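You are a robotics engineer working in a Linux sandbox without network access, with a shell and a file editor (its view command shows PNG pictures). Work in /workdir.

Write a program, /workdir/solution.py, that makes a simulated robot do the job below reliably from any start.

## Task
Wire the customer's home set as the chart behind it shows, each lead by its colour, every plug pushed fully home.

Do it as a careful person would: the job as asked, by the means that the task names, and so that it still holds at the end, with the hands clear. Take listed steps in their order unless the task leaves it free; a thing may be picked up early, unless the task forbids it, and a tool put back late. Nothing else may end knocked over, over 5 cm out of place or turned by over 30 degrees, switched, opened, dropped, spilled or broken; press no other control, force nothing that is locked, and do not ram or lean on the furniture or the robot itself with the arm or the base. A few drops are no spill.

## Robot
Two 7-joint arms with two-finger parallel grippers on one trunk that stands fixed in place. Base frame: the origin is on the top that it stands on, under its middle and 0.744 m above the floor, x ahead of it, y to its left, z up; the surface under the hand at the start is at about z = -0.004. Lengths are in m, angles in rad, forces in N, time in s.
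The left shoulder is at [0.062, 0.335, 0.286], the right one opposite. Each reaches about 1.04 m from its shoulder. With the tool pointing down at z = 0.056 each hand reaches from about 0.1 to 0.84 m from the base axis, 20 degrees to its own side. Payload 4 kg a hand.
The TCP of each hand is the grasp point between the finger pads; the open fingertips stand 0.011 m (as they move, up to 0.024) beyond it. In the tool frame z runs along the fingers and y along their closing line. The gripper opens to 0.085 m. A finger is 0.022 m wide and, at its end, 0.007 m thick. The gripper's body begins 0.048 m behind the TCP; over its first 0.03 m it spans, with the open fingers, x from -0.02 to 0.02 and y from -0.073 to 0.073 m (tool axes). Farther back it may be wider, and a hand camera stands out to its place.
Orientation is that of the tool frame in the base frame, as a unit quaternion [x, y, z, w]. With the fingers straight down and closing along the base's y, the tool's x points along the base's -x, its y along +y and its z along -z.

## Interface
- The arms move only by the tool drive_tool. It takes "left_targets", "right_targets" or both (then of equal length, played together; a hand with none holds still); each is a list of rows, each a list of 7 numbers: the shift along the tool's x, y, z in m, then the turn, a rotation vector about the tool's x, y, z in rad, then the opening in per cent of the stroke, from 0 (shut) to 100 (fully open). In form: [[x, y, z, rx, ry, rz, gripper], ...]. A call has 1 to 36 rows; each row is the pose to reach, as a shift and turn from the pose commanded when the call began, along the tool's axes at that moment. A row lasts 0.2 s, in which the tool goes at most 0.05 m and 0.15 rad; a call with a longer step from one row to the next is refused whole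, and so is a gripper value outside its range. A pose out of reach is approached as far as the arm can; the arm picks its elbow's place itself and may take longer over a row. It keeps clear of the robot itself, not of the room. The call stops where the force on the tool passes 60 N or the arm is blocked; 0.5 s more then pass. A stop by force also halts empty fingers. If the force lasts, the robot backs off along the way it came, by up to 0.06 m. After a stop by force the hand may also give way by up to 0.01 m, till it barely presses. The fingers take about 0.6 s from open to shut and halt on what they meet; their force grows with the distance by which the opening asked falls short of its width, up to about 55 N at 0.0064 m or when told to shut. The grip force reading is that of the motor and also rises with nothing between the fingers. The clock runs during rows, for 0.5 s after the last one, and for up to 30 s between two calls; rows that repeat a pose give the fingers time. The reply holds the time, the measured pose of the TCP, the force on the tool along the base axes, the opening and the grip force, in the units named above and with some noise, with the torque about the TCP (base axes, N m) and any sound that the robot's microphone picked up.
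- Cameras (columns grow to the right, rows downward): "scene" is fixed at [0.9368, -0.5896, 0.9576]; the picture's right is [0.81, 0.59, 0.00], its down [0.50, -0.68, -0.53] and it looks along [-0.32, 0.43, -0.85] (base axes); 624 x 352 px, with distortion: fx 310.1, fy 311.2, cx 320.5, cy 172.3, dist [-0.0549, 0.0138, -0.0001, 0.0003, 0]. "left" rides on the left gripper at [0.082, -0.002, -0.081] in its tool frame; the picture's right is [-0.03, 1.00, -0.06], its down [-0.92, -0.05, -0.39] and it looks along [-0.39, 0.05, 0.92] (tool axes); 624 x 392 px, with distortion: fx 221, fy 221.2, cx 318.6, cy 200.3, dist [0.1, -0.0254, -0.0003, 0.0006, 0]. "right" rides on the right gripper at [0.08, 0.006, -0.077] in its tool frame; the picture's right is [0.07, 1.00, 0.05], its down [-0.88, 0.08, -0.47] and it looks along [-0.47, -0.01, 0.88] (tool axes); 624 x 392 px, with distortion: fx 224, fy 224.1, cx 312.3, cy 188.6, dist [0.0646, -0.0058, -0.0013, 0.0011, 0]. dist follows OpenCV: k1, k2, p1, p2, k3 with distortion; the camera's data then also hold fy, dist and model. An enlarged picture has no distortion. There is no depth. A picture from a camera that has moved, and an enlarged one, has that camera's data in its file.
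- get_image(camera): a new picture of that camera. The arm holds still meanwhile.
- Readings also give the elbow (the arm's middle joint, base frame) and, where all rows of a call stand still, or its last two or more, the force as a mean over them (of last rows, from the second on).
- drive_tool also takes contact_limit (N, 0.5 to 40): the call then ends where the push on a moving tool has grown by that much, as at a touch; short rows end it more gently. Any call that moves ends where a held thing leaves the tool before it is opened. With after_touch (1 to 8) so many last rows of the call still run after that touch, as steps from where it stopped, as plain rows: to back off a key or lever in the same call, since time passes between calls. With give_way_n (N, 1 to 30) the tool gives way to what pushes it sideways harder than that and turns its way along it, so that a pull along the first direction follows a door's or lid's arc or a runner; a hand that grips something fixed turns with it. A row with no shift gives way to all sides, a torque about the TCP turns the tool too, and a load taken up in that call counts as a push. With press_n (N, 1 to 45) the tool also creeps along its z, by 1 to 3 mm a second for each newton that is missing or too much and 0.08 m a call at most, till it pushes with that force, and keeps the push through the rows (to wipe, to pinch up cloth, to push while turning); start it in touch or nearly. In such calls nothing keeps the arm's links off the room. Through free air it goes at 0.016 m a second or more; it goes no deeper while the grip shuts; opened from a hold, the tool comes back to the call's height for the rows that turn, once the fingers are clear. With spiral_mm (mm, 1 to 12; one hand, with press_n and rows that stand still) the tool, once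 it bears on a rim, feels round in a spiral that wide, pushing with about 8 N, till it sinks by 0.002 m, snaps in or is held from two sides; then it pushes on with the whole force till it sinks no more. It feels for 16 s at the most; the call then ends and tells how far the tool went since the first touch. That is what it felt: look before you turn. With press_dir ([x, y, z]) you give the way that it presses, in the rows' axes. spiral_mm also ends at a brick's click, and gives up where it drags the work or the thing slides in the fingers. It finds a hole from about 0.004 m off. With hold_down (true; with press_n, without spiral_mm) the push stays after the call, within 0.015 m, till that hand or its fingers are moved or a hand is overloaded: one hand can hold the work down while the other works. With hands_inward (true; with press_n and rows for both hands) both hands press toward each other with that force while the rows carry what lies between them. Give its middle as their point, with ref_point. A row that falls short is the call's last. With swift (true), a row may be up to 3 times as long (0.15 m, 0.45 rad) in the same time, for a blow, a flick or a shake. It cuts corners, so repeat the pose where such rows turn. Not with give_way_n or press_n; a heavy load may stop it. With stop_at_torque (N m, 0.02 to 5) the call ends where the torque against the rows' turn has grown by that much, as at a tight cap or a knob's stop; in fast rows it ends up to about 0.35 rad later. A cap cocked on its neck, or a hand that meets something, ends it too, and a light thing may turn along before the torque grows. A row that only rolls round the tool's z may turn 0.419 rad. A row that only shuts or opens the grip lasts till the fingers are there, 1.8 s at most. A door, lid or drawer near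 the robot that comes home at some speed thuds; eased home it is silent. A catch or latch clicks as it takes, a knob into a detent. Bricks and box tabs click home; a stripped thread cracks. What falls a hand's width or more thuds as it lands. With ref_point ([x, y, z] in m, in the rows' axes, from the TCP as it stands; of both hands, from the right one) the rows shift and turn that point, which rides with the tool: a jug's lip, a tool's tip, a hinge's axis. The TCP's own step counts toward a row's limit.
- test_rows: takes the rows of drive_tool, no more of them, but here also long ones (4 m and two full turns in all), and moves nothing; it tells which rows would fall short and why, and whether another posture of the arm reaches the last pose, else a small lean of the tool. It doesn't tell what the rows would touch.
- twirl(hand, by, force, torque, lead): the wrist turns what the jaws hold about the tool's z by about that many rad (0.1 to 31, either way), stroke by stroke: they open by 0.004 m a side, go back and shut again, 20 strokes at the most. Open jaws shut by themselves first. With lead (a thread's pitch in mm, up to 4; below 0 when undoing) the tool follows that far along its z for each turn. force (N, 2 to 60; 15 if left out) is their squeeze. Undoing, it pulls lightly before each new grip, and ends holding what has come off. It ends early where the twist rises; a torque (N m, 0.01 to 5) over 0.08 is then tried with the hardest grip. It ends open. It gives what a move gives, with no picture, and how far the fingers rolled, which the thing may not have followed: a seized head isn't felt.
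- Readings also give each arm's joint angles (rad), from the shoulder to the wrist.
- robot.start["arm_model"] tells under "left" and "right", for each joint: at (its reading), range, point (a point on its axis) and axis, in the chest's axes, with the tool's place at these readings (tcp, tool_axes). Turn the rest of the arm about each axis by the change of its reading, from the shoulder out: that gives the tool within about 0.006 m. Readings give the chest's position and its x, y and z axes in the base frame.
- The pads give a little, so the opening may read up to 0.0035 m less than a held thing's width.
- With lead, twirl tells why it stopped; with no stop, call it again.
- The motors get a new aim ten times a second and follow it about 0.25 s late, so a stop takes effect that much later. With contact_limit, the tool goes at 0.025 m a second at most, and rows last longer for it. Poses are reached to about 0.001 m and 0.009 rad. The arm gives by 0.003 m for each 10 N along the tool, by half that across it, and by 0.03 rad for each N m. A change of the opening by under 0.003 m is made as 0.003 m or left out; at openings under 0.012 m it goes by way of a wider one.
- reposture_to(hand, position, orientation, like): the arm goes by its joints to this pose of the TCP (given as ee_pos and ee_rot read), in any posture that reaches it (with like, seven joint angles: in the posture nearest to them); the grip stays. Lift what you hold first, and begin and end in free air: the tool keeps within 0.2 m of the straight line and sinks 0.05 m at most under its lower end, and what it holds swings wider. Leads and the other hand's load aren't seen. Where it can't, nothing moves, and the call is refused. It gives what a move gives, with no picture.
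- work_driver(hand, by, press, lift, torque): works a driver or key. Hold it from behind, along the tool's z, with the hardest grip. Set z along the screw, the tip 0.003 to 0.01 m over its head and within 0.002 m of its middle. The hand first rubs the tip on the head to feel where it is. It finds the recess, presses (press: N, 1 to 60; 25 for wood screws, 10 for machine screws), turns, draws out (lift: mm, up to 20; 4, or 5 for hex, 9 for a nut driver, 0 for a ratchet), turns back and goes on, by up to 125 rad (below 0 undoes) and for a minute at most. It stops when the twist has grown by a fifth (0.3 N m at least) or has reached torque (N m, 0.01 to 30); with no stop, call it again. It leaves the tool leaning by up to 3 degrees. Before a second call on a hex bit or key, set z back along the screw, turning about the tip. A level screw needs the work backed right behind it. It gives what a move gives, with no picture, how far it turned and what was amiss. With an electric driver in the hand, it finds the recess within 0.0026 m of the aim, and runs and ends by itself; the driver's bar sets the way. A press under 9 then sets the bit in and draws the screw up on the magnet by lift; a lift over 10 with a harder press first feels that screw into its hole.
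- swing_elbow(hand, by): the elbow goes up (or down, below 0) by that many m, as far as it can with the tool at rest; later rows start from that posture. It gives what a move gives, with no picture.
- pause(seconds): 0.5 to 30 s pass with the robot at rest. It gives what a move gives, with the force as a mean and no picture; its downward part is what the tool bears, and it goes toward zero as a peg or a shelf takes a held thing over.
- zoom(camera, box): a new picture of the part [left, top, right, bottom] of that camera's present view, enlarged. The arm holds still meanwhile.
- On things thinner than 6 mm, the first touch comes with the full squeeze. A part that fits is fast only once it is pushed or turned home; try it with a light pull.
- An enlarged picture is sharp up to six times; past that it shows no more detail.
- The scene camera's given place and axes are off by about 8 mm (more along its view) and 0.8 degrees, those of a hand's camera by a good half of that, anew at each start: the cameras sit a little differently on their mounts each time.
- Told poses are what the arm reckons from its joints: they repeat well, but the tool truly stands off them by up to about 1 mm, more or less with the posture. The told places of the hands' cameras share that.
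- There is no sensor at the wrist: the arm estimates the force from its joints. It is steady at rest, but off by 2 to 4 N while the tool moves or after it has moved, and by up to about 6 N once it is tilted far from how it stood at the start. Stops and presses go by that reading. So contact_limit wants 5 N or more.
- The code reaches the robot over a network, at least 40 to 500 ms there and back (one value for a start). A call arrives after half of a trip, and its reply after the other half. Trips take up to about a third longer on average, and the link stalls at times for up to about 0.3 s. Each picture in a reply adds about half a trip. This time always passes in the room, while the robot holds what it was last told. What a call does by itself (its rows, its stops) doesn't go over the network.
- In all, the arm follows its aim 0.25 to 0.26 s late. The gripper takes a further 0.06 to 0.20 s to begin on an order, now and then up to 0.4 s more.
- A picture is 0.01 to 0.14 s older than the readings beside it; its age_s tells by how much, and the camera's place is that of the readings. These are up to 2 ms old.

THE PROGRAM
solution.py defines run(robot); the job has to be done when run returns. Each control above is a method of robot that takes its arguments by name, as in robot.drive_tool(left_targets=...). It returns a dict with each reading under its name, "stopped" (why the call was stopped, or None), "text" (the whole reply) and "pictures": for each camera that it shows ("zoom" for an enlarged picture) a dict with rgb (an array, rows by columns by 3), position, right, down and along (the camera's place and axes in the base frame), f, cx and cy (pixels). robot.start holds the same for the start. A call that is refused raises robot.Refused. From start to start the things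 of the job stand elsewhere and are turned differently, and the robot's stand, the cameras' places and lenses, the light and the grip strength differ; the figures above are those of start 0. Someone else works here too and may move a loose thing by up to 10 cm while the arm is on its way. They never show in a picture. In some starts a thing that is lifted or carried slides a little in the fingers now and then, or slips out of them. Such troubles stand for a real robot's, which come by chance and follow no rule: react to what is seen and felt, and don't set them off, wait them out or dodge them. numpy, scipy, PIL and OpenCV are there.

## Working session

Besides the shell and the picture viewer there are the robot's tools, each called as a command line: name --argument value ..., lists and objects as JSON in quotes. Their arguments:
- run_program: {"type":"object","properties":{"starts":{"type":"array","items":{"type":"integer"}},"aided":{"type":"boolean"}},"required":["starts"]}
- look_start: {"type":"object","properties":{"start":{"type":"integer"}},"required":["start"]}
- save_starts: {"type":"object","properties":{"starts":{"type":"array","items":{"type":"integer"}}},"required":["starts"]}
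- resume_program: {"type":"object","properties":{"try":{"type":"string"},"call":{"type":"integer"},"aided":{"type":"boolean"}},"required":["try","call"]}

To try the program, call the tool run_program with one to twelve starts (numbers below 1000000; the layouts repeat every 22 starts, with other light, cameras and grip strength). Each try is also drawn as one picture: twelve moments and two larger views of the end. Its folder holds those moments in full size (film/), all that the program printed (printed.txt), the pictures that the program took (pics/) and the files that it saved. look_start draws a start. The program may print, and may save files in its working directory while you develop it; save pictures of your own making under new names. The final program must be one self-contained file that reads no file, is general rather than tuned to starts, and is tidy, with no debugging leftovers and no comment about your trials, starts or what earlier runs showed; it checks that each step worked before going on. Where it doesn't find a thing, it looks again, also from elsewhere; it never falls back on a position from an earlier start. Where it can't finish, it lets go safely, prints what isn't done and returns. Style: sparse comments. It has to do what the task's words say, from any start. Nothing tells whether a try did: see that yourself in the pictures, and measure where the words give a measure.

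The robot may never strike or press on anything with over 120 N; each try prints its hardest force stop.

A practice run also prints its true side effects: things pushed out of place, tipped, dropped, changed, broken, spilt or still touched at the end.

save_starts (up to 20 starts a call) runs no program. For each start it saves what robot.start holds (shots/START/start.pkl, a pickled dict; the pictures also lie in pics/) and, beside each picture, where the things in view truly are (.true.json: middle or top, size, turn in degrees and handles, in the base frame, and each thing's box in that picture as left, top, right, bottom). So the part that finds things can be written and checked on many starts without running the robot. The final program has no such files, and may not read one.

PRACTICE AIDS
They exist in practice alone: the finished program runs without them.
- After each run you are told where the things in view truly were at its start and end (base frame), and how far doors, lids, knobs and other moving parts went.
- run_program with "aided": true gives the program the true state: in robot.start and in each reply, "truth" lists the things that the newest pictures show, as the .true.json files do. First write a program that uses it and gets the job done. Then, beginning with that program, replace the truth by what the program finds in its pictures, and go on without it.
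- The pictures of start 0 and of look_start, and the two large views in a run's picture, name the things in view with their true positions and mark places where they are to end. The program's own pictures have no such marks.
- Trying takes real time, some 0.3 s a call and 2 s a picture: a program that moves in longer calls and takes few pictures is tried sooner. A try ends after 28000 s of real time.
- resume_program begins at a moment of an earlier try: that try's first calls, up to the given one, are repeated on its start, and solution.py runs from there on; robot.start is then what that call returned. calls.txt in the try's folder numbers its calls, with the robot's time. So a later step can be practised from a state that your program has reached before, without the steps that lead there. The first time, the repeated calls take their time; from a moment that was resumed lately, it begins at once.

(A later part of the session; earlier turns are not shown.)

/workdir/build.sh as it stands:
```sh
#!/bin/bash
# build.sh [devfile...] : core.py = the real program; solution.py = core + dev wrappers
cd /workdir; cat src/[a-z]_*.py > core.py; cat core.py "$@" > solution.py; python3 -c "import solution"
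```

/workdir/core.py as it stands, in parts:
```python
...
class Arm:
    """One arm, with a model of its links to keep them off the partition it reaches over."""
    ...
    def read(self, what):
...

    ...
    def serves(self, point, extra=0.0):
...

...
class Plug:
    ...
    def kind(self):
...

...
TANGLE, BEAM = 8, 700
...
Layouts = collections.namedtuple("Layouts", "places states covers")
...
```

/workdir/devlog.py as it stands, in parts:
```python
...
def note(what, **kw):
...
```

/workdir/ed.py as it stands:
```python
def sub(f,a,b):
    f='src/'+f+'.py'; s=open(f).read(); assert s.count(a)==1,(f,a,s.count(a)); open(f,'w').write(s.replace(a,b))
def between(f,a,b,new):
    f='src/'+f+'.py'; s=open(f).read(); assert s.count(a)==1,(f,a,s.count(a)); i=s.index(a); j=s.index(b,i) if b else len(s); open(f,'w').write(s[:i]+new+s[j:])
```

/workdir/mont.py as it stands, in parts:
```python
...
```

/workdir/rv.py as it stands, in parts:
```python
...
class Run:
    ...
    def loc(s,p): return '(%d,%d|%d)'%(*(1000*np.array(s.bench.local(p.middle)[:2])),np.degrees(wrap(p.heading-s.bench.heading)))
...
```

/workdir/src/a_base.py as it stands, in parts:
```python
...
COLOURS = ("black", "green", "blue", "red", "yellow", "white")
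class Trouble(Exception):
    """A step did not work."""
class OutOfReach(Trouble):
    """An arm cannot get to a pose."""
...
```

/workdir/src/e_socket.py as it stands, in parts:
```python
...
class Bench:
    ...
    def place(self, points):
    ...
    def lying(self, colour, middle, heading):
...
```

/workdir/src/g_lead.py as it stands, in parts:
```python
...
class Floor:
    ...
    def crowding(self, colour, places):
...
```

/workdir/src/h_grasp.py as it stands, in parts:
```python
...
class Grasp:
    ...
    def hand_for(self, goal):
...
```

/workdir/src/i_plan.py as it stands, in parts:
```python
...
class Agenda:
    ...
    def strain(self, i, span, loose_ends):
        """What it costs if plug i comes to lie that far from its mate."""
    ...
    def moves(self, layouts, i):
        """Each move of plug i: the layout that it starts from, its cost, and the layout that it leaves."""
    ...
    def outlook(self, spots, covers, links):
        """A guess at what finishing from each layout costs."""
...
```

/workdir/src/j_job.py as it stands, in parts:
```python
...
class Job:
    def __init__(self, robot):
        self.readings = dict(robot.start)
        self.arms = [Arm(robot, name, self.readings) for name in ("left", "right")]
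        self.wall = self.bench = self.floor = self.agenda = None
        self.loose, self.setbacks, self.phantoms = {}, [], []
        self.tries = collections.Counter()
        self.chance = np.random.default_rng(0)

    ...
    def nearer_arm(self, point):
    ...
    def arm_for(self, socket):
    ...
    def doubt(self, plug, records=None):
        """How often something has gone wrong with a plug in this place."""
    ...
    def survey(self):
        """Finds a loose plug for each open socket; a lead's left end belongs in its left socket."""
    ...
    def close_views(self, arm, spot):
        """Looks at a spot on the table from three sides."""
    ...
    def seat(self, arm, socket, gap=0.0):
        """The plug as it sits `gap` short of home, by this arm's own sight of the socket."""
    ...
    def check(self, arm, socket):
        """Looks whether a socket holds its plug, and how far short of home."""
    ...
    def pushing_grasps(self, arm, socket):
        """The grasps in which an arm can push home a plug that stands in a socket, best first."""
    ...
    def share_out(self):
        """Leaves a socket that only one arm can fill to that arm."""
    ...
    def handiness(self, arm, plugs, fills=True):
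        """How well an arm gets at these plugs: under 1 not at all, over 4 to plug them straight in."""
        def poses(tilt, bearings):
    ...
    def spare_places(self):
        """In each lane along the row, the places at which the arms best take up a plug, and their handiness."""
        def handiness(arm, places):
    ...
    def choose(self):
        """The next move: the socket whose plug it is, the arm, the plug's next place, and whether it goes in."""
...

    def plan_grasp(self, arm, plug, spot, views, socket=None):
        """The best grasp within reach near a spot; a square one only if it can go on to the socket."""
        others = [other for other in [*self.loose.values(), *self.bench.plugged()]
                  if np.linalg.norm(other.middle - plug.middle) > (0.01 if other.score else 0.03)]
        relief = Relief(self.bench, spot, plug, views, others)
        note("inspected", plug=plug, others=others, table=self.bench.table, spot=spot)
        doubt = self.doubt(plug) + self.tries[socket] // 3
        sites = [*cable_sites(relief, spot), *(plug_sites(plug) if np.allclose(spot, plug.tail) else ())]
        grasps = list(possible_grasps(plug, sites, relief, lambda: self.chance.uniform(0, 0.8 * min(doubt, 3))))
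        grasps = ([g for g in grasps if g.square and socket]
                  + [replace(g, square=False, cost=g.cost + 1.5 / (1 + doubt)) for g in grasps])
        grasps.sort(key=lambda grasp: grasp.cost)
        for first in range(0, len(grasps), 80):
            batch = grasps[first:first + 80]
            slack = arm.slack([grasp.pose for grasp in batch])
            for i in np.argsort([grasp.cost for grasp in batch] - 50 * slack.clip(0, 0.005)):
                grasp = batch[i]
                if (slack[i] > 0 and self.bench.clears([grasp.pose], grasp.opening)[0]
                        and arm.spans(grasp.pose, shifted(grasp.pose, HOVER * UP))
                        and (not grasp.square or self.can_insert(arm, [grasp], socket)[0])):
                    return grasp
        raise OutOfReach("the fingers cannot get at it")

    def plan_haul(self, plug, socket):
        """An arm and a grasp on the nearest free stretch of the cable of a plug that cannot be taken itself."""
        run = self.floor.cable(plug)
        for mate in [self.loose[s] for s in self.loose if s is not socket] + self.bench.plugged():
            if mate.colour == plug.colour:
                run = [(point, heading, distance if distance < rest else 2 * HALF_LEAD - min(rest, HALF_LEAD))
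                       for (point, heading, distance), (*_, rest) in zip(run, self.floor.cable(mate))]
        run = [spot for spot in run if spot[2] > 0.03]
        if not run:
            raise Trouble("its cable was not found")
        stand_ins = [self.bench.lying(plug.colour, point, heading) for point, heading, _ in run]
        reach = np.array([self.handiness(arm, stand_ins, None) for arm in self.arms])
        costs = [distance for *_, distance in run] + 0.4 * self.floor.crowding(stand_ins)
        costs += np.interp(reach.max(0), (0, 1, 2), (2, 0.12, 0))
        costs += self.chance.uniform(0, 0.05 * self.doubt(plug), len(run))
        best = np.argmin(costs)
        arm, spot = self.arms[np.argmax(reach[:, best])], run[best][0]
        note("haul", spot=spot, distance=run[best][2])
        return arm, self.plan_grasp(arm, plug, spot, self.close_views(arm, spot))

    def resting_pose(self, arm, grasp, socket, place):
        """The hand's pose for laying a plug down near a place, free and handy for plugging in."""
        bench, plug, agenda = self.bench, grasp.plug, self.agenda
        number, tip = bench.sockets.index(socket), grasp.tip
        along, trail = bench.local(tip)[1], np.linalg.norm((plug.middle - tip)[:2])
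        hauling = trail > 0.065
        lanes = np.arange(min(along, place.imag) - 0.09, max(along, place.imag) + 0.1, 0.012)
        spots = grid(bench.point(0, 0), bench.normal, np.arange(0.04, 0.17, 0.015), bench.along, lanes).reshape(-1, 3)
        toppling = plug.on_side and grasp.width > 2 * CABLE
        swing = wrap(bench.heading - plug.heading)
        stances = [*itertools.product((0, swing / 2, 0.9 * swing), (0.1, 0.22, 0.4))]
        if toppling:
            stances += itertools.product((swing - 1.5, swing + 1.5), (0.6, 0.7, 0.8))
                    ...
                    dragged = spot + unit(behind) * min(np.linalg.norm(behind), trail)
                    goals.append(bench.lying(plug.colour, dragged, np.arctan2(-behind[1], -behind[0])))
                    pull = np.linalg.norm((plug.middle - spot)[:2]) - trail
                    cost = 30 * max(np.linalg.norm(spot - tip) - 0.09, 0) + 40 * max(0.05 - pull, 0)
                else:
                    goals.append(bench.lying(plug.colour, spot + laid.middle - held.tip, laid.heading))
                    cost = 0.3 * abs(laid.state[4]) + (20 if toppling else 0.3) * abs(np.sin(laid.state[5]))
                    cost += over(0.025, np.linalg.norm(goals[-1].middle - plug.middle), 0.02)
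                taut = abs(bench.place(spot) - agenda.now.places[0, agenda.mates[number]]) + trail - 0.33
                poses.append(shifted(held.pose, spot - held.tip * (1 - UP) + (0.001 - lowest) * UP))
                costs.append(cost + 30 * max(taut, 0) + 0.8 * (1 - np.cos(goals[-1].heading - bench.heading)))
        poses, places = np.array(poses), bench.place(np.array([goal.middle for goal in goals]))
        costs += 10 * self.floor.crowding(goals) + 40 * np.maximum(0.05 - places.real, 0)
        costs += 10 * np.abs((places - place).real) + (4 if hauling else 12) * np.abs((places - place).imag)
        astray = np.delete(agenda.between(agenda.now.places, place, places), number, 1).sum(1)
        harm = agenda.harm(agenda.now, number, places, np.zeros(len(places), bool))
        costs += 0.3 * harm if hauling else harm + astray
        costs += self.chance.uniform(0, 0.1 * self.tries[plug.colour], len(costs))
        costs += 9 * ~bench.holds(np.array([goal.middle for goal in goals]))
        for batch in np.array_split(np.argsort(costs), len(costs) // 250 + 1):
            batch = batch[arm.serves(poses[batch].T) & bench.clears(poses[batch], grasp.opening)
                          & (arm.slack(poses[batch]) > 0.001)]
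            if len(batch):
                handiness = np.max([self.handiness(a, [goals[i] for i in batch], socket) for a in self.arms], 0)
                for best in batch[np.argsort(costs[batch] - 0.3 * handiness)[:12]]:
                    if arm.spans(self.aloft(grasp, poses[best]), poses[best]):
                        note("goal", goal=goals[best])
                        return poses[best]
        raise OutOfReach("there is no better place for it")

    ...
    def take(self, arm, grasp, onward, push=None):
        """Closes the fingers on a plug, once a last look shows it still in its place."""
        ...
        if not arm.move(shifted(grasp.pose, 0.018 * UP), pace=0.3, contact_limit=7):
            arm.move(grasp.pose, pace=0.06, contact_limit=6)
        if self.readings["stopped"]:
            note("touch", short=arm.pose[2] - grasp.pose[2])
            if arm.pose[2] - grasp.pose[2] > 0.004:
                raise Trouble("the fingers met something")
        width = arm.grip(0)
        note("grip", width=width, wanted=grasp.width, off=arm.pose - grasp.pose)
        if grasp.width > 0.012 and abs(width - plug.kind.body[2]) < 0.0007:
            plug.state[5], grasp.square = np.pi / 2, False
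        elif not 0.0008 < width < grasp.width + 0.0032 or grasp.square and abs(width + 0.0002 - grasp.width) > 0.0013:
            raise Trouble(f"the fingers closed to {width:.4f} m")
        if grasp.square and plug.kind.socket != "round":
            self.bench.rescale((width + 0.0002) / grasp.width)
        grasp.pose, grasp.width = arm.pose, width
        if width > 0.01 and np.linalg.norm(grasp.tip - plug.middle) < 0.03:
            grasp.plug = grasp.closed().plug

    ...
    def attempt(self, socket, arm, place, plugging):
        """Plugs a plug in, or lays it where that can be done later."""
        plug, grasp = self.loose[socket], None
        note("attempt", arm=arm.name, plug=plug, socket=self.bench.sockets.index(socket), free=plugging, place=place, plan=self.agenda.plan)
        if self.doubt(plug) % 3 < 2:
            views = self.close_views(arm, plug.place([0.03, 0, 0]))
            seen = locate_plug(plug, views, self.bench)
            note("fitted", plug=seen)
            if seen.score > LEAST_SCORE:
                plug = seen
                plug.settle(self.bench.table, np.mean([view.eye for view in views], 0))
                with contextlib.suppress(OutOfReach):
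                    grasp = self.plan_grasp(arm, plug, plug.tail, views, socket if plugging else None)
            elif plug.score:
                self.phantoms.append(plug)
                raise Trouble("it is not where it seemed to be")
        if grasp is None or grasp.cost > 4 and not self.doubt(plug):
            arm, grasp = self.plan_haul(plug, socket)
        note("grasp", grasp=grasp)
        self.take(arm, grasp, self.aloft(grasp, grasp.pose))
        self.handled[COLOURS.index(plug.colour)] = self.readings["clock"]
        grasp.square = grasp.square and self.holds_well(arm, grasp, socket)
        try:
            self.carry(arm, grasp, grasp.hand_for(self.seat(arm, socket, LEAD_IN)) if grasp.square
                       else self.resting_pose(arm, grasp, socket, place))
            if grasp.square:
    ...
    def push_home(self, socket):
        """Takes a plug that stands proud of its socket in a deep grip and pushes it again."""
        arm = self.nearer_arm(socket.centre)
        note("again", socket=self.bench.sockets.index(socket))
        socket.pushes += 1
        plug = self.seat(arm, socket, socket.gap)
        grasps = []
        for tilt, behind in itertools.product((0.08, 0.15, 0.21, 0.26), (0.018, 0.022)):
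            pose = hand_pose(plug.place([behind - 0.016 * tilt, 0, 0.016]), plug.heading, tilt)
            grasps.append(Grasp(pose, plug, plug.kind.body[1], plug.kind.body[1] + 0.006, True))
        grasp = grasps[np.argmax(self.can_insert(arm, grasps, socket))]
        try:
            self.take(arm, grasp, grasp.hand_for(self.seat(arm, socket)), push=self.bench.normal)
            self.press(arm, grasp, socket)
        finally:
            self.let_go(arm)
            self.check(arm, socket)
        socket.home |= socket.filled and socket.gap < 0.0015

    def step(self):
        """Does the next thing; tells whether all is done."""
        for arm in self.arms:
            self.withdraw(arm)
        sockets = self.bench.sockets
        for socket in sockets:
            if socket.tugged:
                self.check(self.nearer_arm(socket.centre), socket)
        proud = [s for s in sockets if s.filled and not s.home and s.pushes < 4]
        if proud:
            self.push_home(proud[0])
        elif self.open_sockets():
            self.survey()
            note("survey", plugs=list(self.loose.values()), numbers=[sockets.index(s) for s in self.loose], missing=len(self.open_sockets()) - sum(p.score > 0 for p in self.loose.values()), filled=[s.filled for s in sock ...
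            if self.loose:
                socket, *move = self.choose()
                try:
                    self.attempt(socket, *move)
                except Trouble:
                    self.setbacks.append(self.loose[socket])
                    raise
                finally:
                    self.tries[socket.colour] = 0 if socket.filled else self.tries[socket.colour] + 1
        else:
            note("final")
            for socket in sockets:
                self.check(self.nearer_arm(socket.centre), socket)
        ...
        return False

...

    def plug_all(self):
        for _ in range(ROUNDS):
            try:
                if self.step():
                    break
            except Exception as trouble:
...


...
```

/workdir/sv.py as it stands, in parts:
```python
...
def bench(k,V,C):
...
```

```bash
cd /workdir && cat > e2.py <<'EOF'
from ed import *
J='j_job'
sub(J,'def plan_grasp(self, arm, plug, spot, views, socket=None):','def plan_grasp(self, arm, socket, plug, spot, views, plugging=False):')
sub(J,'if g.square and socket]','if g.square and plugging]')
between(J,'    def plan_haul(self','    def resting_pose','''    def plan_haul(self, socket, plug):
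        """An arm and a grasp on the nearest free stretch of the cable of a plug that cannot be taken itself."""
        points = self.floor.strands[socket][13:45]
        headings = np.arctan2(*np.gradient(points, axis=0).T[1::-1])
        stand_ins = [self.bench.lying(plug.colour, *where) for where in zip(points, headings)]
        reach = np.array([self.handiness(arm, stand_ins, False) for arm in self.arms])
        costs = STRIDE * np.arange(len(points)) + 0.04 * self.floor.crowding(plug.colour, self.bench.place(points))
        costs += np.interp(reach.max(0), (0, 1, 2), (2, 0.08, 0))
        best = np.argmin(costs + self.chance.uniform(0, 0.05 * self.doubt(plug), len(points)))
        arm, spot = self.arms[np.argmax(reach[:, best])], points[best]
        note("haul", spot=spot, distance=0.03 + STRIDE * best)
        return arm, self.plan_grasp(arm, socket, plug, spot, self.close_views(arm, spot))

''')
sub(J,"agenda.now.places[0, agenda.mates[number]]","mate")
sub(J,'''        along, trail = bench''','''        mate = agenda.places[agenda.mates[number]]
        along, trail = bench''')
between(J,'        costs += 10 * self.floor.crowding(goals)','        costs += 9 * ~bench.holds','''        costs += 40 * np.maximum(min(place.real, 0.05) - places.real, 0)
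        costs += 10 * np.abs((places - place).real) + (4 if hauling else 12) * np.abs((places - place).imag)
        astray = between(np.delete(agenda.places[agenda.numbers], number), place, places).sum(1)
        costs += self.floor.crowding(plug.colour, places)
        costs += (0.15 if hauling else 1) * (TANGLE * astray + agenda.strain(number, places - mate, 1))
        costs += self.chance.uniform(0, 0.15 * self.tries[socket], len(costs))
''')
sub(J,"arm.serves(poses[batch].T) &","arm.serves(poses[batch].T, 0.03) &")
sub(J,"self.handiness(a, [goals[i] for i in batch], socket) for a in self.arms], 0)","self.handiness(other, [goals[i] for i in batch], socket in other.sockets)\n                                    for other in self.arms], 0)")
between(J,'        if grasp.width > 0.012 and abs(width','        if grasp.square and plug.kind.socket','''        widest = grasp.width + 0.0032 if np.linalg.norm(grasp.tip - plug.tail) > 0.02 else max(grasp.width + 0.0032, 0.009)
        if grasp.width > 0.012 and abs(width - plug.kind.body[2]) < 0.0007:
            plug.state[5], grasp.square = np.pi / 2, False
        elif abs(np.sin(2 * plug.state[5])) > 0.5 and grasp.width + 0.0013 < width < np.hypot(*plug.kind.body[1:]):
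            grasp.square = False
        elif not 0.0008 < width < widest or grasp.square and abs(width + 0.0002 - grasp.width) > 0.0013:
            raise Trouble(f"the fingers closed to {width:.4f} m")
''')
sub(J,", plan=self.agenda.plan)",")")
sub(J,"grasp = self.plan_grasp(arm, plug, plug.tail, views, socket if plugging else None)","grasp = self.plan_grasp(arm, socket, plug, plug.tail, views, plugging and socket in arm.sockets)")
sub(J,"self.plan_haul(plug, socket)","self.plan_haul(socket, plug)")
between(J,'''        arm = self.nearer_arm(socket.centre)
        note("again"''','''        try:
            self.take(arm, grasp, grasp.hand_for(self.seat(arm, socket)), push''','''        arm = self.arm_for(socket)
        note("again", socket=self.bench.sockets.index(socket))
        socket.pushes += 1
        grasps = self.pushing_grasps(arm, socket)
        if not grasps:
            raise OutOfReach("the plug cannot be pushed again")
        grasp = grasps[0]
''')
s=open('src/j_job.py').read().replace("self.check(self.nearer_arm(socket.centre), socket)","self.check(self.arm_for(socket), socket)"); open('src/j_job.py','w').write(s)
sub(J,", covers=self.covers)",")")
sub(J,"self.tries[socket.colour] = 0 if socket.filled else self.tries[socket.colour] + 1","self.tries[socket] = 0 if socket.filled else self.tries[socket] + 1")
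sub(J,'''    def plug_all(self):
''','''    def plug_all(self):
        self.share_out()
        self.spare = self.spare_places()
''')
sub(J,"self.wall = self.bench = self.floor = self.agenda = None","self.wall = self.bench = self.spare = self.floor = self.agenda = None")
EOF
python3 e2.py && ./build.sh devlog.py
cat > t17.py <<'EOF'
# offline replay of survey + planner on a logged run: t17.py RUN:START:attempts
from rv import *
import time
def job(R,i=None):
    j=Job.__new__(Job); j.wall=R.wall; j.bench=b=R.bench; j.setbacks=[]; j.phantoms=[]; j.tries=collections.Counter(); j.chance=np.random.default_rng(0); b.sizes=[1.]
    j.arms=[Arm(None,n,R.L[0][2]) for n in('left','right')]
    for a in j.arms: a.wall=j.wall; a.sockets={s:s.centre for s in b.sockets if a.serves(s.centre)}
    j.notes={}; core.note=lambda w,**k:j.notes.update({w:k})
    j.share_out()
    if not hasattr(R,'spare'): R.spare=j.spare_places()
    j.spare=R.spare
    if i is not None:
        for s,f in zip(b.sockets,R.att[i]['survey']['filled']): s.filled=f
        V=list(R.att[i]['over']); j.go=lambda *a:None
        for a in j.arms: a.look=lambda *x:V.pop(0)
        j.survey()
    return j
def show(P): return ' '.join('%d%s'%(n,'' if pl else '>%d'%round(g.imag*100)) for n,g,pl in P)
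def rel(C,L): return ' '.join('%s%s%s'%(COLOURS[a][:3],'#%d'%L[a,b] if abs(L[a,b])>1 else '=' if C[a,b] and C[b,a] else '>' if C[a,b] else '<',COLOURS[b][:3]) for a,b in itertools.combinations(range(6),2) if C[a,b] or C[b,a])
def items(args):
    for x in args:
        n,k,*r=x.split(':')
        for k in k.split(','):
            R=Run(n+'_start'+k)
            for i in (map(int,r[0].split(',')) if r else [0]): yield R,i
if __name__=='__main__':
  for R,i in items(sys.argv[1:]):
    t0=time.time(); j=job(R,i); t=time.time(); s,arm,place,plugging=j.choose(); t1=time.time(); P=j.notes['plan']
    print(R.name[9:],'L%d'%(int(R.name[9:])%22),i,arm.name[0],len(P['plan']),'c%.1f'%P['cost'],show(P['plan']),'|',rel(P['covers'],P['links']),[(p.colour,R.loc(p)) for p in j.loose.values() if not p.score],np.round([t-t0,t1-t]),flush=True)
EOF
python3 t17.py 021:66,67,68,69,71,74,76,79,80,86
```

```text
66 L0 0 r 17 c23.1 4>34 5>40 8 7>44 3 2 1 0 4 5 11>74 6>40 9 10 6 7 11 |  [] [8. 6.]
67 L1 0 r 23 c46.5 8>48 0>6 11>74 6>60 1 3>30 2 0 3 4>42 7>38 4 5>42 5 7 10>68 8>52 6>48 9 6 8 10 11 | bla#-2gre blu#2red red<yel [] [8. 7.]
68 L2 0 r 23 c32.2 3>8 8>32 7>26 2>20 0>12 9>58 2 3 0>4 1 5>42 10 8>46 4>30 11 5>38 7 9 4 5 6 8 0 | gre<blu [] [8. 8.]
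69 L3 0 l 20 c23.4 10>66 8>38 4 8>44 7>38 5 6>52 9 0>10 2 11 8>48 7 3 6 10 8 0>4 1 0 | red>yel [] [8. 6.]
71 L5 0 r 21 c26.5 2>30 6>54 8>38 0>8 2 9 7>32 3 11 4>28 10 0>4 1 0 8>44 7>38 5 4 8 7 6 |  [] [9. 7.]
74 L8 0 l 19 c25.6 9>60 10>56 2 3 0>6 1 7>34 4 5>30 6>46 9>52 10 9 8 6 7 5 11 0 | yel#-2whi [] [8. 7.]
76 L10 0 l 26 c38.6 5>60 3>8 1>-2 0>12 2 3 8>42 7>36 4>46 0>2 1 6>50 5>54 9 4 10 11 6>46 5>50 0 6>54 5>32 8 7 6 5 | red#2yel [] [ 7. 10.]
79 L13 0 r 18 c33.5 4 6 1>8 0>4 3 2>16 2 5>30 0 8 7 11>72 10>62 10 5 9 1 11 | gre>blu red#-2yel [] [9. 5.]
80 L14 0 l 20 c24.9 10 11 0>10 2 9>68 3 0>4 1 5>46 0 6>60 8 6>54 9 4>32 5>38 7 4 5 6 | blu>red red<yel [] [8. 7.]
86 L20 0 r 16 c30.7 0>12 2>32 2 4>34 5>40 8 4 5 7 6 9 10 3 0 1 11 |  [] [8. 6.]
```

```bash
cd /workdir && python3 ov.py 021:67:0 021:76:0 021:79:0 021:68:0 021:74:0 021:86:0
```

```text
(no output)
```

View /workdir/v/a.png

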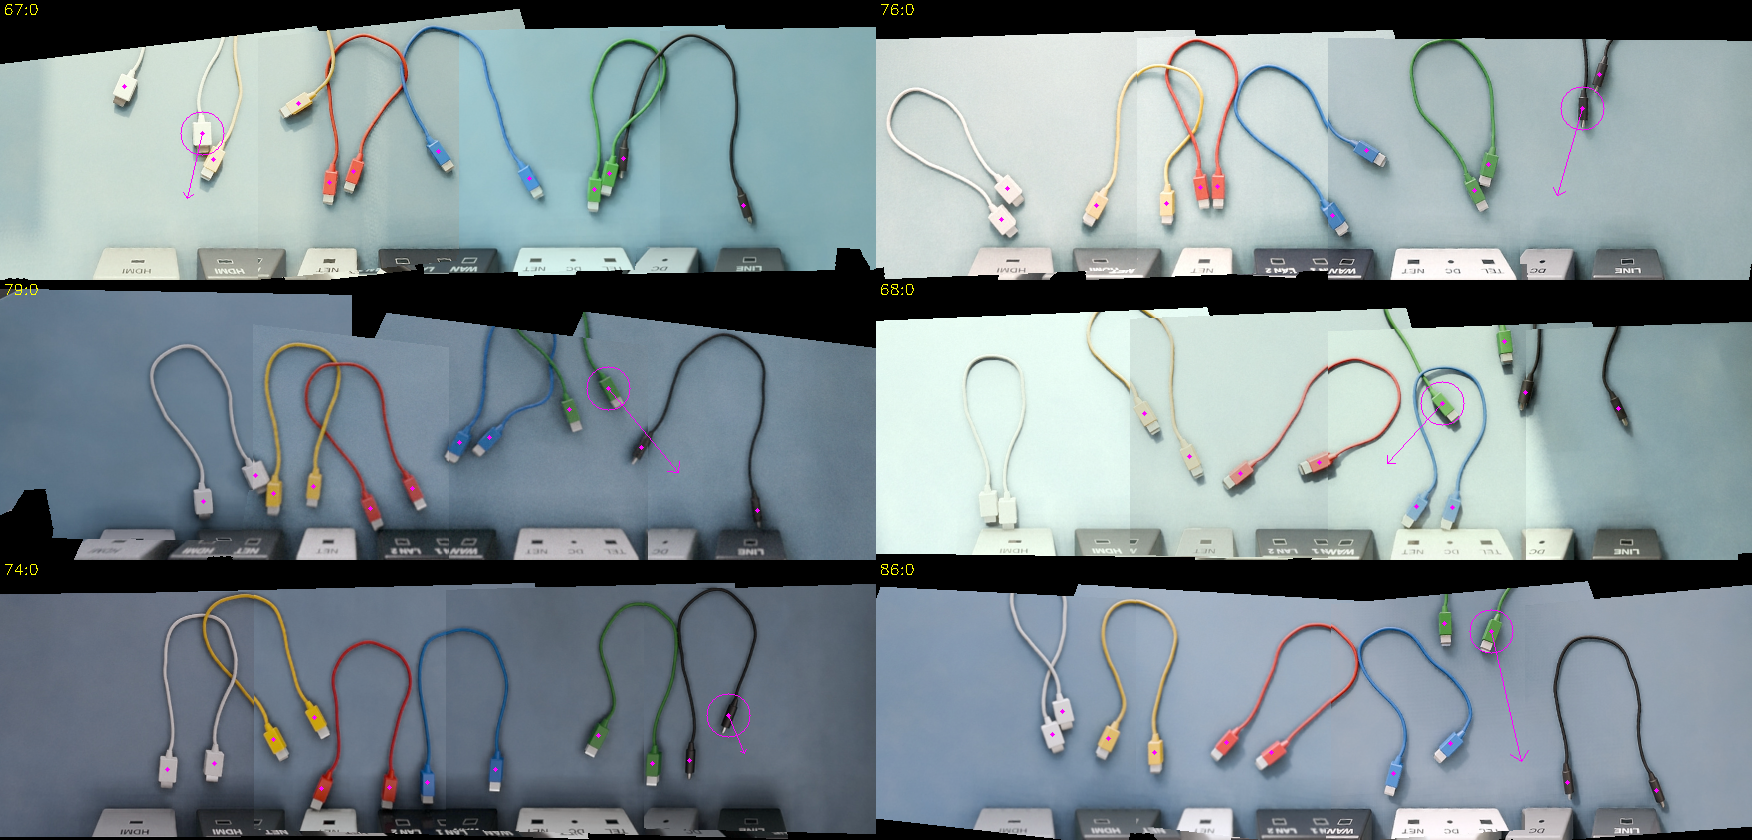

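```bash
cd /workdir && cat > t53.py <<'EOF'
# cost of a given plan step by step: t53.py 021:79:0 "6>42 6>52 4"
from t17 import *
def walk(j,text):
    A=j.agenda; L=A.now; tot=0; o=''
    for m in text.split():
        i=int(m.split('>')[0]); rows,costs,*after=A.moves(L,i); g=after[0][:,i]
        ok=np.flatnonzero(g==A.homes[i] if '>' not in m else (np.abs(A.places[g].imag-int(m.split('>')[1])/100)<0.005)&(g>23))
        if not len(ok): return o+' %s NOT ALLOWED'%m
        k=ok[np.argmin(costs[ok]-A.states[i,g[ok]])]; L=Layouts(*(f[k:k+1] for f in after)); tot+=costs[k]; o+=' %s[%.1f|%.0f]'%(m,costs[k],tot+A.outlook(*L)[0])
    return o
if __name__=='__main__':
  for R,i in items(sys.argv[1:2]):
    j=job(R,i); j.choose(); print([[R.bench.sockets.index(s) for s in a.sockets] for a in j.arms],np.diag(j.agenda.states))
    if '-s' in sys.argv: print(' '.join('%d,%d:%d%d'%(round(100*p.imag),1000*p.real,max(a,0),max(b,0)) for p,a,b in zip(j.spare[0],*j.spare[1])))
    for t in [show(j.notes['plan']['plan'])]+[x for x in sys.argv[2:] if x!='-s']: print(walk(j,t))
EOF
python3 t53.py 021:79:0 -s "4 6>42 6>52 5>42 1>8 0>4 3 2>16 2 5 0 6>50 11>72 10>62 10 11 9 8>46 7>42 6 8 7 1"
```

```text
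[[11], [0, 1, 2, 3, 4, 5, 6, 7, 8, 9, 10]] [0 0 0 1 1 1 1 1 1 1 0 0]
58,35:07 60,35:06 62,35:05 64,35:00 66,35:00 68,35:00 70,35:00 72,35:50 74,35:50 76,35:50 78,35:50 80,35:50 58,50:07 60,50:07 80,50:50 82,50:50 -10,65:07 -8,65:07 -6,65:07 -4,65:07 -2,65:07 0,65:07 2,65:07 4,65:07 6,65:07 8,65:07 10,65:07 12,65:07 14,65:07 16,65:07 18,65:07 20,65:07 22,65:07 24,65:07 26,65:07 28,65:07 30,65:07 32,65:07 34,65:07 36,65:07 38,65:07 40,65:07 42,65:07 44,65:07 46,65:07 48,65:07 50,65:07 52,65:07 54,65:07 56,65:07
 4[5.4|36] 6[2.8|33] 1>8[1.3|32] 0>4[2.0|32] 3[1.5|32] 2>16[1.8|32] 2[1.1|32] 5>30[1.2|33] 0[1.1|32] 8[1.7|32] 7[3.1|33] 11>72[1.0|32] 10>62[4.5|35] 10[1.0|34] 5[1.0|34] 9[1.0|34] 1[1.0|34] 11[1.0|34]
 4[5.4|36] 6>42[2.7|34] 6>52[9.5|44] 5>42[1.6|45] 1>8[1.3|45] 0>4[2.0|45] 3[1.5|45] 2>16[1.8|45] 2[1.1|45] 5[1.3|57] 0[1.0|56] 6>50 NOT ALLOWED
```

```bash
cd /workdir && python3 rv.py -t 020 021 | grep -E "^==|HAUL" | cut -c1-170
```

```text
== 020_start44 L0 cpu [359] t [2994.2] gre2:22 blu8:22 bla3:22 whi10:36 bla1:36 gre0:22 whi11:28 red4:22 red5:22 blu7:16 yel6:22 ND yellow  10. 
10 n455 miss1 l white(28,787|-12) s0.0>11 i0.0 z7 st4(49,730|-6) c3.8 t0.08 HAUL35(85,776) h0.05[-3.2,-3.0] w2.8
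16 n650 miss1 l yellow(155,705|-138) s0.0>9!680 i0.0 z7 st3(88,687|-26) c4.8 t0.55 HAUL30(164,705) h0.04[-9.2,-1.2] w3.1
23 n894 miss1 r yellow(115,435|101) s0.0>9!580 i0.0 z7 st4 c2.9 t0.45 HAUL38(105,494) h0.02[0.1,0.8] touch5.7 !! the fingers met something
26 n1016 r yellow(162,531|-143) s0.4>9!580 i0.4 z7 st3 c2.5 t0.27 HAUL140(121,454) h0.23[4.2,-0.3] w0.3 !! the fingers closed to 0.0003 m
28 n1074 miss1 r yellow(147,457|103) s0.0>9!580 i0.0 z7 HAUL52(128,459) !! the fingers cannot get at it
30 n1126 miss1 l yellow(111,504|-28) s0.0>9!580 i0.0 z7 st4(85,571|-2) c1.6 t0.26 HAUL195(55,549) h0.02[0.4,2.4] w2.5
31 n1159 miss1 l yellow(111,505|-35) s0.0>9!580 i0.0 z7 st4(78,555|-3) c2.0 t0.21 HAUL195(54,553) h0.01[-4.7,2.1] w5.9
32 n1194 miss1 l yellow(108,506|-38) s0.0>9!580 i0.0 z7 st4(86,579|-15) c2.4 t0.47 HAUL195(36,553) h0.01[-7.8,-0.0] w2.5
33 n1228 miss1 l yellow(110,506|-45) s0.0>9!580 i0.0 z7 st4(72,573|-3) c3.1 t0.56 HAUL195(55,559) h0.01[-7.5,-0.8] w2.5
34 n1265 miss1 l yellow(111,506|-49) s0.0>9!580 i0.0 z7 st4 c2.2 t0.35 HAUL195(33,553) h0.02[2.4,0.2] w0.3 !! the fingers closed to 0.0003 m
36 n1322 miss1 l yellow(111,507|-54) s0.0>9!580 i0.0 z7 st4(92,578|-5) c1.3 t0.20 HAUL195(42,557) h0.01[-1.8,-1.1] w2.8
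37 n1357 miss1 l yellow(109,509|-48) s0.0>9!580 i0.0 z7 st4(106,577|-4) c1.6 t0.15 HAUL195(47,570) h0.00[-4.2,0.7] w2.0
38 n1391 miss1 l yellow(16,572|-61) s0.0>9!580 i0.0 z7 HAUL31(50,531) !! the fingers cannot get at it
== 020_start46 L2 cpu [9] t [90.0]  The set is not wired: the right arm was stopped: stopped in row 10 (right hand): the force on the tool passed its limit at 61 N (the r
== 020_start48 L4 cpu [301] t [2155.1] whi10:22 whi11:22 gre2:22 gre0:22 yel9:16 blu7:22 bla3:36 bla1:22 red4:22 yel6:22 blu8:22 red5:28 
== 020_start50 L6 cpu [283] t [1883.7] bla3:22 bla1:22 whi11:28 whi10:46 red4:22 blu7:16 red5:22 yel9:22 yel6:22 gre2:22 gre0:22 
10 n413 l yellow(123,544|39) s0.8>9!600 i0.9 z7 st3 c6.1 t0.55 HAUL342(190,614) w0.0 !! the fingers closed to 0.0000 m
== 020_start51 L7 cpu [517] t [2812.4] yel9:22 gre2:22 whi10:22 red4:22 yel6:22 blu7:16 blu8:22 red5:16 bla3:28 bla1:28 gre0:22 whi11:22 
2 n158 r black(205,50|-71) s0.6>3!60 i0.5 z5 st4(159,51|-166) c3.9 t0.21 HAUL360(111,-21) h0.49[-0.3,1.1] w2.4
3 n191 r black(208,64|-101) s0.7>3!120 i0.6 z6 st3(172,51|-128) c4.1 t0.35 HAUL165(159,-109) w2.4
5 n253 r black(185,49|-138) s0.8>3!220 i0.8 z5 st4(152,13|-128) c4.4 t0.21 HAUL133(99,-75) w2.8
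== 020_start53 L9 cpu [484] t [3169.7] yel9:22 whi10:22 whi11:22 gre0:22 red4:22 blu7:28 red5:22 yel6:22 blu8:22 bla3:36 gre2:28 bla1:22 
== 020_start54 L10 cpu [519] t [3675.7] whi10:22 whi11:28 gre0:16 bla3:28 gre2:28 bla1:22 red4:22 yel9:22 ND red  6. ND yellow  7. ND blue  8. ND blue  9. 
== 020_start55 L11 cpu [362] t [2648.4] gre2:22 whi10:22 yel9:22 bla3:36 bla1:22 gre0:28 red4:36 red5:22 whi11:36 blu8:16 yel6:22 blu7:16 blu8:22 
== 020_start56 L12 cpu [337] t [2210.2] blu8:22 whi11:28 bla3:36 yel9:22 whi10:28 bla1:22 gre2:22 gre0:28 red4:22 red5:22 blu7:16 yel6:16 
== 020_start59 L15 cpu [419] t [3089.9] whi11:28 blu8:22 bla3:22 bla1:22 gre0:22 gre2:22 whi10:28 red4:22 red5:22 blu7:22 yel6:22 yel9:22 
0 n89 r red(174,480|-74) s0.9>5!460 i0.9 z6 st3(149,460|-100) c4.7 t0.55 HAUL222(187,290) w2.7
== 020_start64 L20 cpu [54] t [349.5]  
== 020_start65 L21 cpu [370] t [2439.8] red4:28 red5:22 blu7:22 yel9:16 yel6:16 blu8:16 whi10:28 whi11:22 gre2:22 bla3:22 gre0:22 bla1:36 
0 n93 r green(211,116|77) s0.9>0!120 i0.9 z7 st3(149,158|137) c4.1 t0.35 HAUL334(144,252) w2.3
1 n126 r green(207,117|100) s0.9>0!100 i0.9 z6 st4(169,157|119) c4.1 t0.35 HAUL225(173,315) w2.3
== 021_start66 L0 cpu [189] t [1530.4] gre2:22 blu8:22 bla3:22 bla1:28 gre0:22 red4:22 red5:22 whi10:28 blu7:22 yel6:28 yel9:22 whi11:22 
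== 021_start67 L1 cpu [336] t [2360.2] blu8:22 bla1:28 bla3:28 gre2:22 gre0:36 red4:22 blu7:22 red5:22 yel9:16 whi10:28 yel6:22 
== 021_start68 L2 cpu [667] t [3812.9] yel9:22 bla1:22 blu8:22 bla3:22 red4:28 red5:16 gre0:36 ND green  3. ND yellow  7. ND blue  8. ND white  11. ND white  12. 
1 n127 miss2 r green(218,141|39) s0.8>0!40 i0.8 z6 st4(168,175|136) c2.8 t0.21 HAUL360(72,280) SNAG h0.93[-0.3,1.6] w2.7
2 n163 miss2 r green(213,135|64) s0.8>0!100 i0.8 z7 st3(167,177|131) c3.1 t0.45 HAUL267(155,321) h0.90[0.9,2.2] w2.7
5 n265 miss3 r green(210,132|88) s0.8>0!160 i0.8 z6 st3(167,171|122) c2.4 t0.45 HAUL215(150,350) h0.91[-1.7,-1.1] w2.4
46 n1488 miss2 l red(75,359|-22) s0.7>5 i0.7 z6 st3(50,320|-11) c1.8 t0.26 HAUL46(137,334) w2.4
== 021_start69 L3 cpu [270] t [1743.2] red4:16 gre2:22 bla3:16 whi11:28 bla1:28 gre0:22 yel9:16 whi10:0 blu8:16 yel6:22 blu7:22 red5:22 
== 021_start71 L5 cpu [302] t [1767.4] whi11:22 gre2:28 bla3:28 bla1:28 gre0:16 red4:36 yel9:16 whi10:46 blu8:22 yel6:16 blu7:22 red5:22 
== 021_start74 L8 cpu [339] t [2438.3] gre2:16 whi11:28 yel9:22 bla3:28 gre0:22 bla1:22 blu8:22 red4:28 red5:16 yel6:22 blu7:22 
== 021_start76 L10 cpu [409] t [3385.7] gre0:22 bla3:28 gre2:22 whi10:28 whi11:22 bla1:22 red4:22 yel9:22 blu8:22 red5:16 blu7:22 ND yellow  7. 
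21 n777 l blue(117,312|62) s0.4>7!400 i0.5 z5 st4(104,383|91) c2.3 t0.37 HAUL262(162,500) w2.4
33 n1147 l yellow(43,391|58) s0.9>6 i0.9 z5 HAUL32(87,413) !! the fingers cannot get at it
41 n1398 l yellow(32,454|50) s0.9>6 i0.9 z5 HAUL30(42,444) !! the fingers cannot get at it
== 021_start79 L13 cpu [634] t [3512.8] bla3:22 gre2:36 gre0:36 bla1:28 yel9:22 blu8:16 ND red  5. ND red  6. ND yellow  7. ND blue  8. ND white  11. ND white  12. 
18 n608 r white(57,722|-5) s1.0>11!720 i1.0 z6 st4(67,673|-73) c3.2 t0.45 HAUL358(112,623) w2.3
34 n1078 r red(24,389|30) s0.9>5 i0.8 z6 HAUL38(8,388) !! the fingers cannot get at it
46 n1448 r blue(68,224|63) s0.7>7!300 i0.7 z6 st3(84,288|64) c2.3 t0.34 HAUL54(123,230) SNAG h0.00[0.2,1.5] w2.6 seat0.9[-0.5,0.1] !! the right arm was stopped: stopped i
== 021_start80 L14 cpu [365] t [2730.1] bla1:28 bla3:22 whi11:36 gre2:22 gre0:36 blu8:22 red4:36 red5:16 blu7:22 yel9:16 whi10:22 yel6:22 
== 021_start86 L20 cpu [312] t [2061.1] yel9:16 whi10:22 bla3:22 gre2:22 bla1:28 gre0:22 blu7:22 red4:36 red5:22 yel6:22 blu8:22 
```

```bash
cd /workdir && python3 ov.py 020:51:0,2,3,6 020:65:0,1,2,3 021:68:1,2,5,6 020:59:0,1 && python3 t17.py 020:51,59,65
```

```text
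51 L7 0 r 21 c26.0 1>0 3>6 8>36 2>16 3 0>4 7>30 4 1 8>44 7>38 5 8 7 6 9 10 11>74 11 2 0 |  [] [8. 8.]
59 L15 0 l 20 c35.9 10>60 0>2 8>48 4>32 5>38 7 11>72 6>52 2 3 1 9>56 4 5 10 9 6 11 0 8 | bla#-2gre gre>blu yel#-2whi [] [9. 7.]
65 L21 0 r 45 cinf 0>10 2 4>22 5>32 9>64 10>68 11>74 11>78 11>74 11>78 11>74 11>78 11>74 11>78 11>74 11>78 11>74 11>78 11>74 11>78 11>74 11>78 11>74 11>78 11>74 11>78 11>74 11>78 11>74 11>78 11>74 11>78 11>74 11>78 11>74 11>78 11>74 11>78 9>74 10>64 9>68 11>74 10 11 0 | bla<gre bla<blu blu<red [] [ 8. 18.]
```

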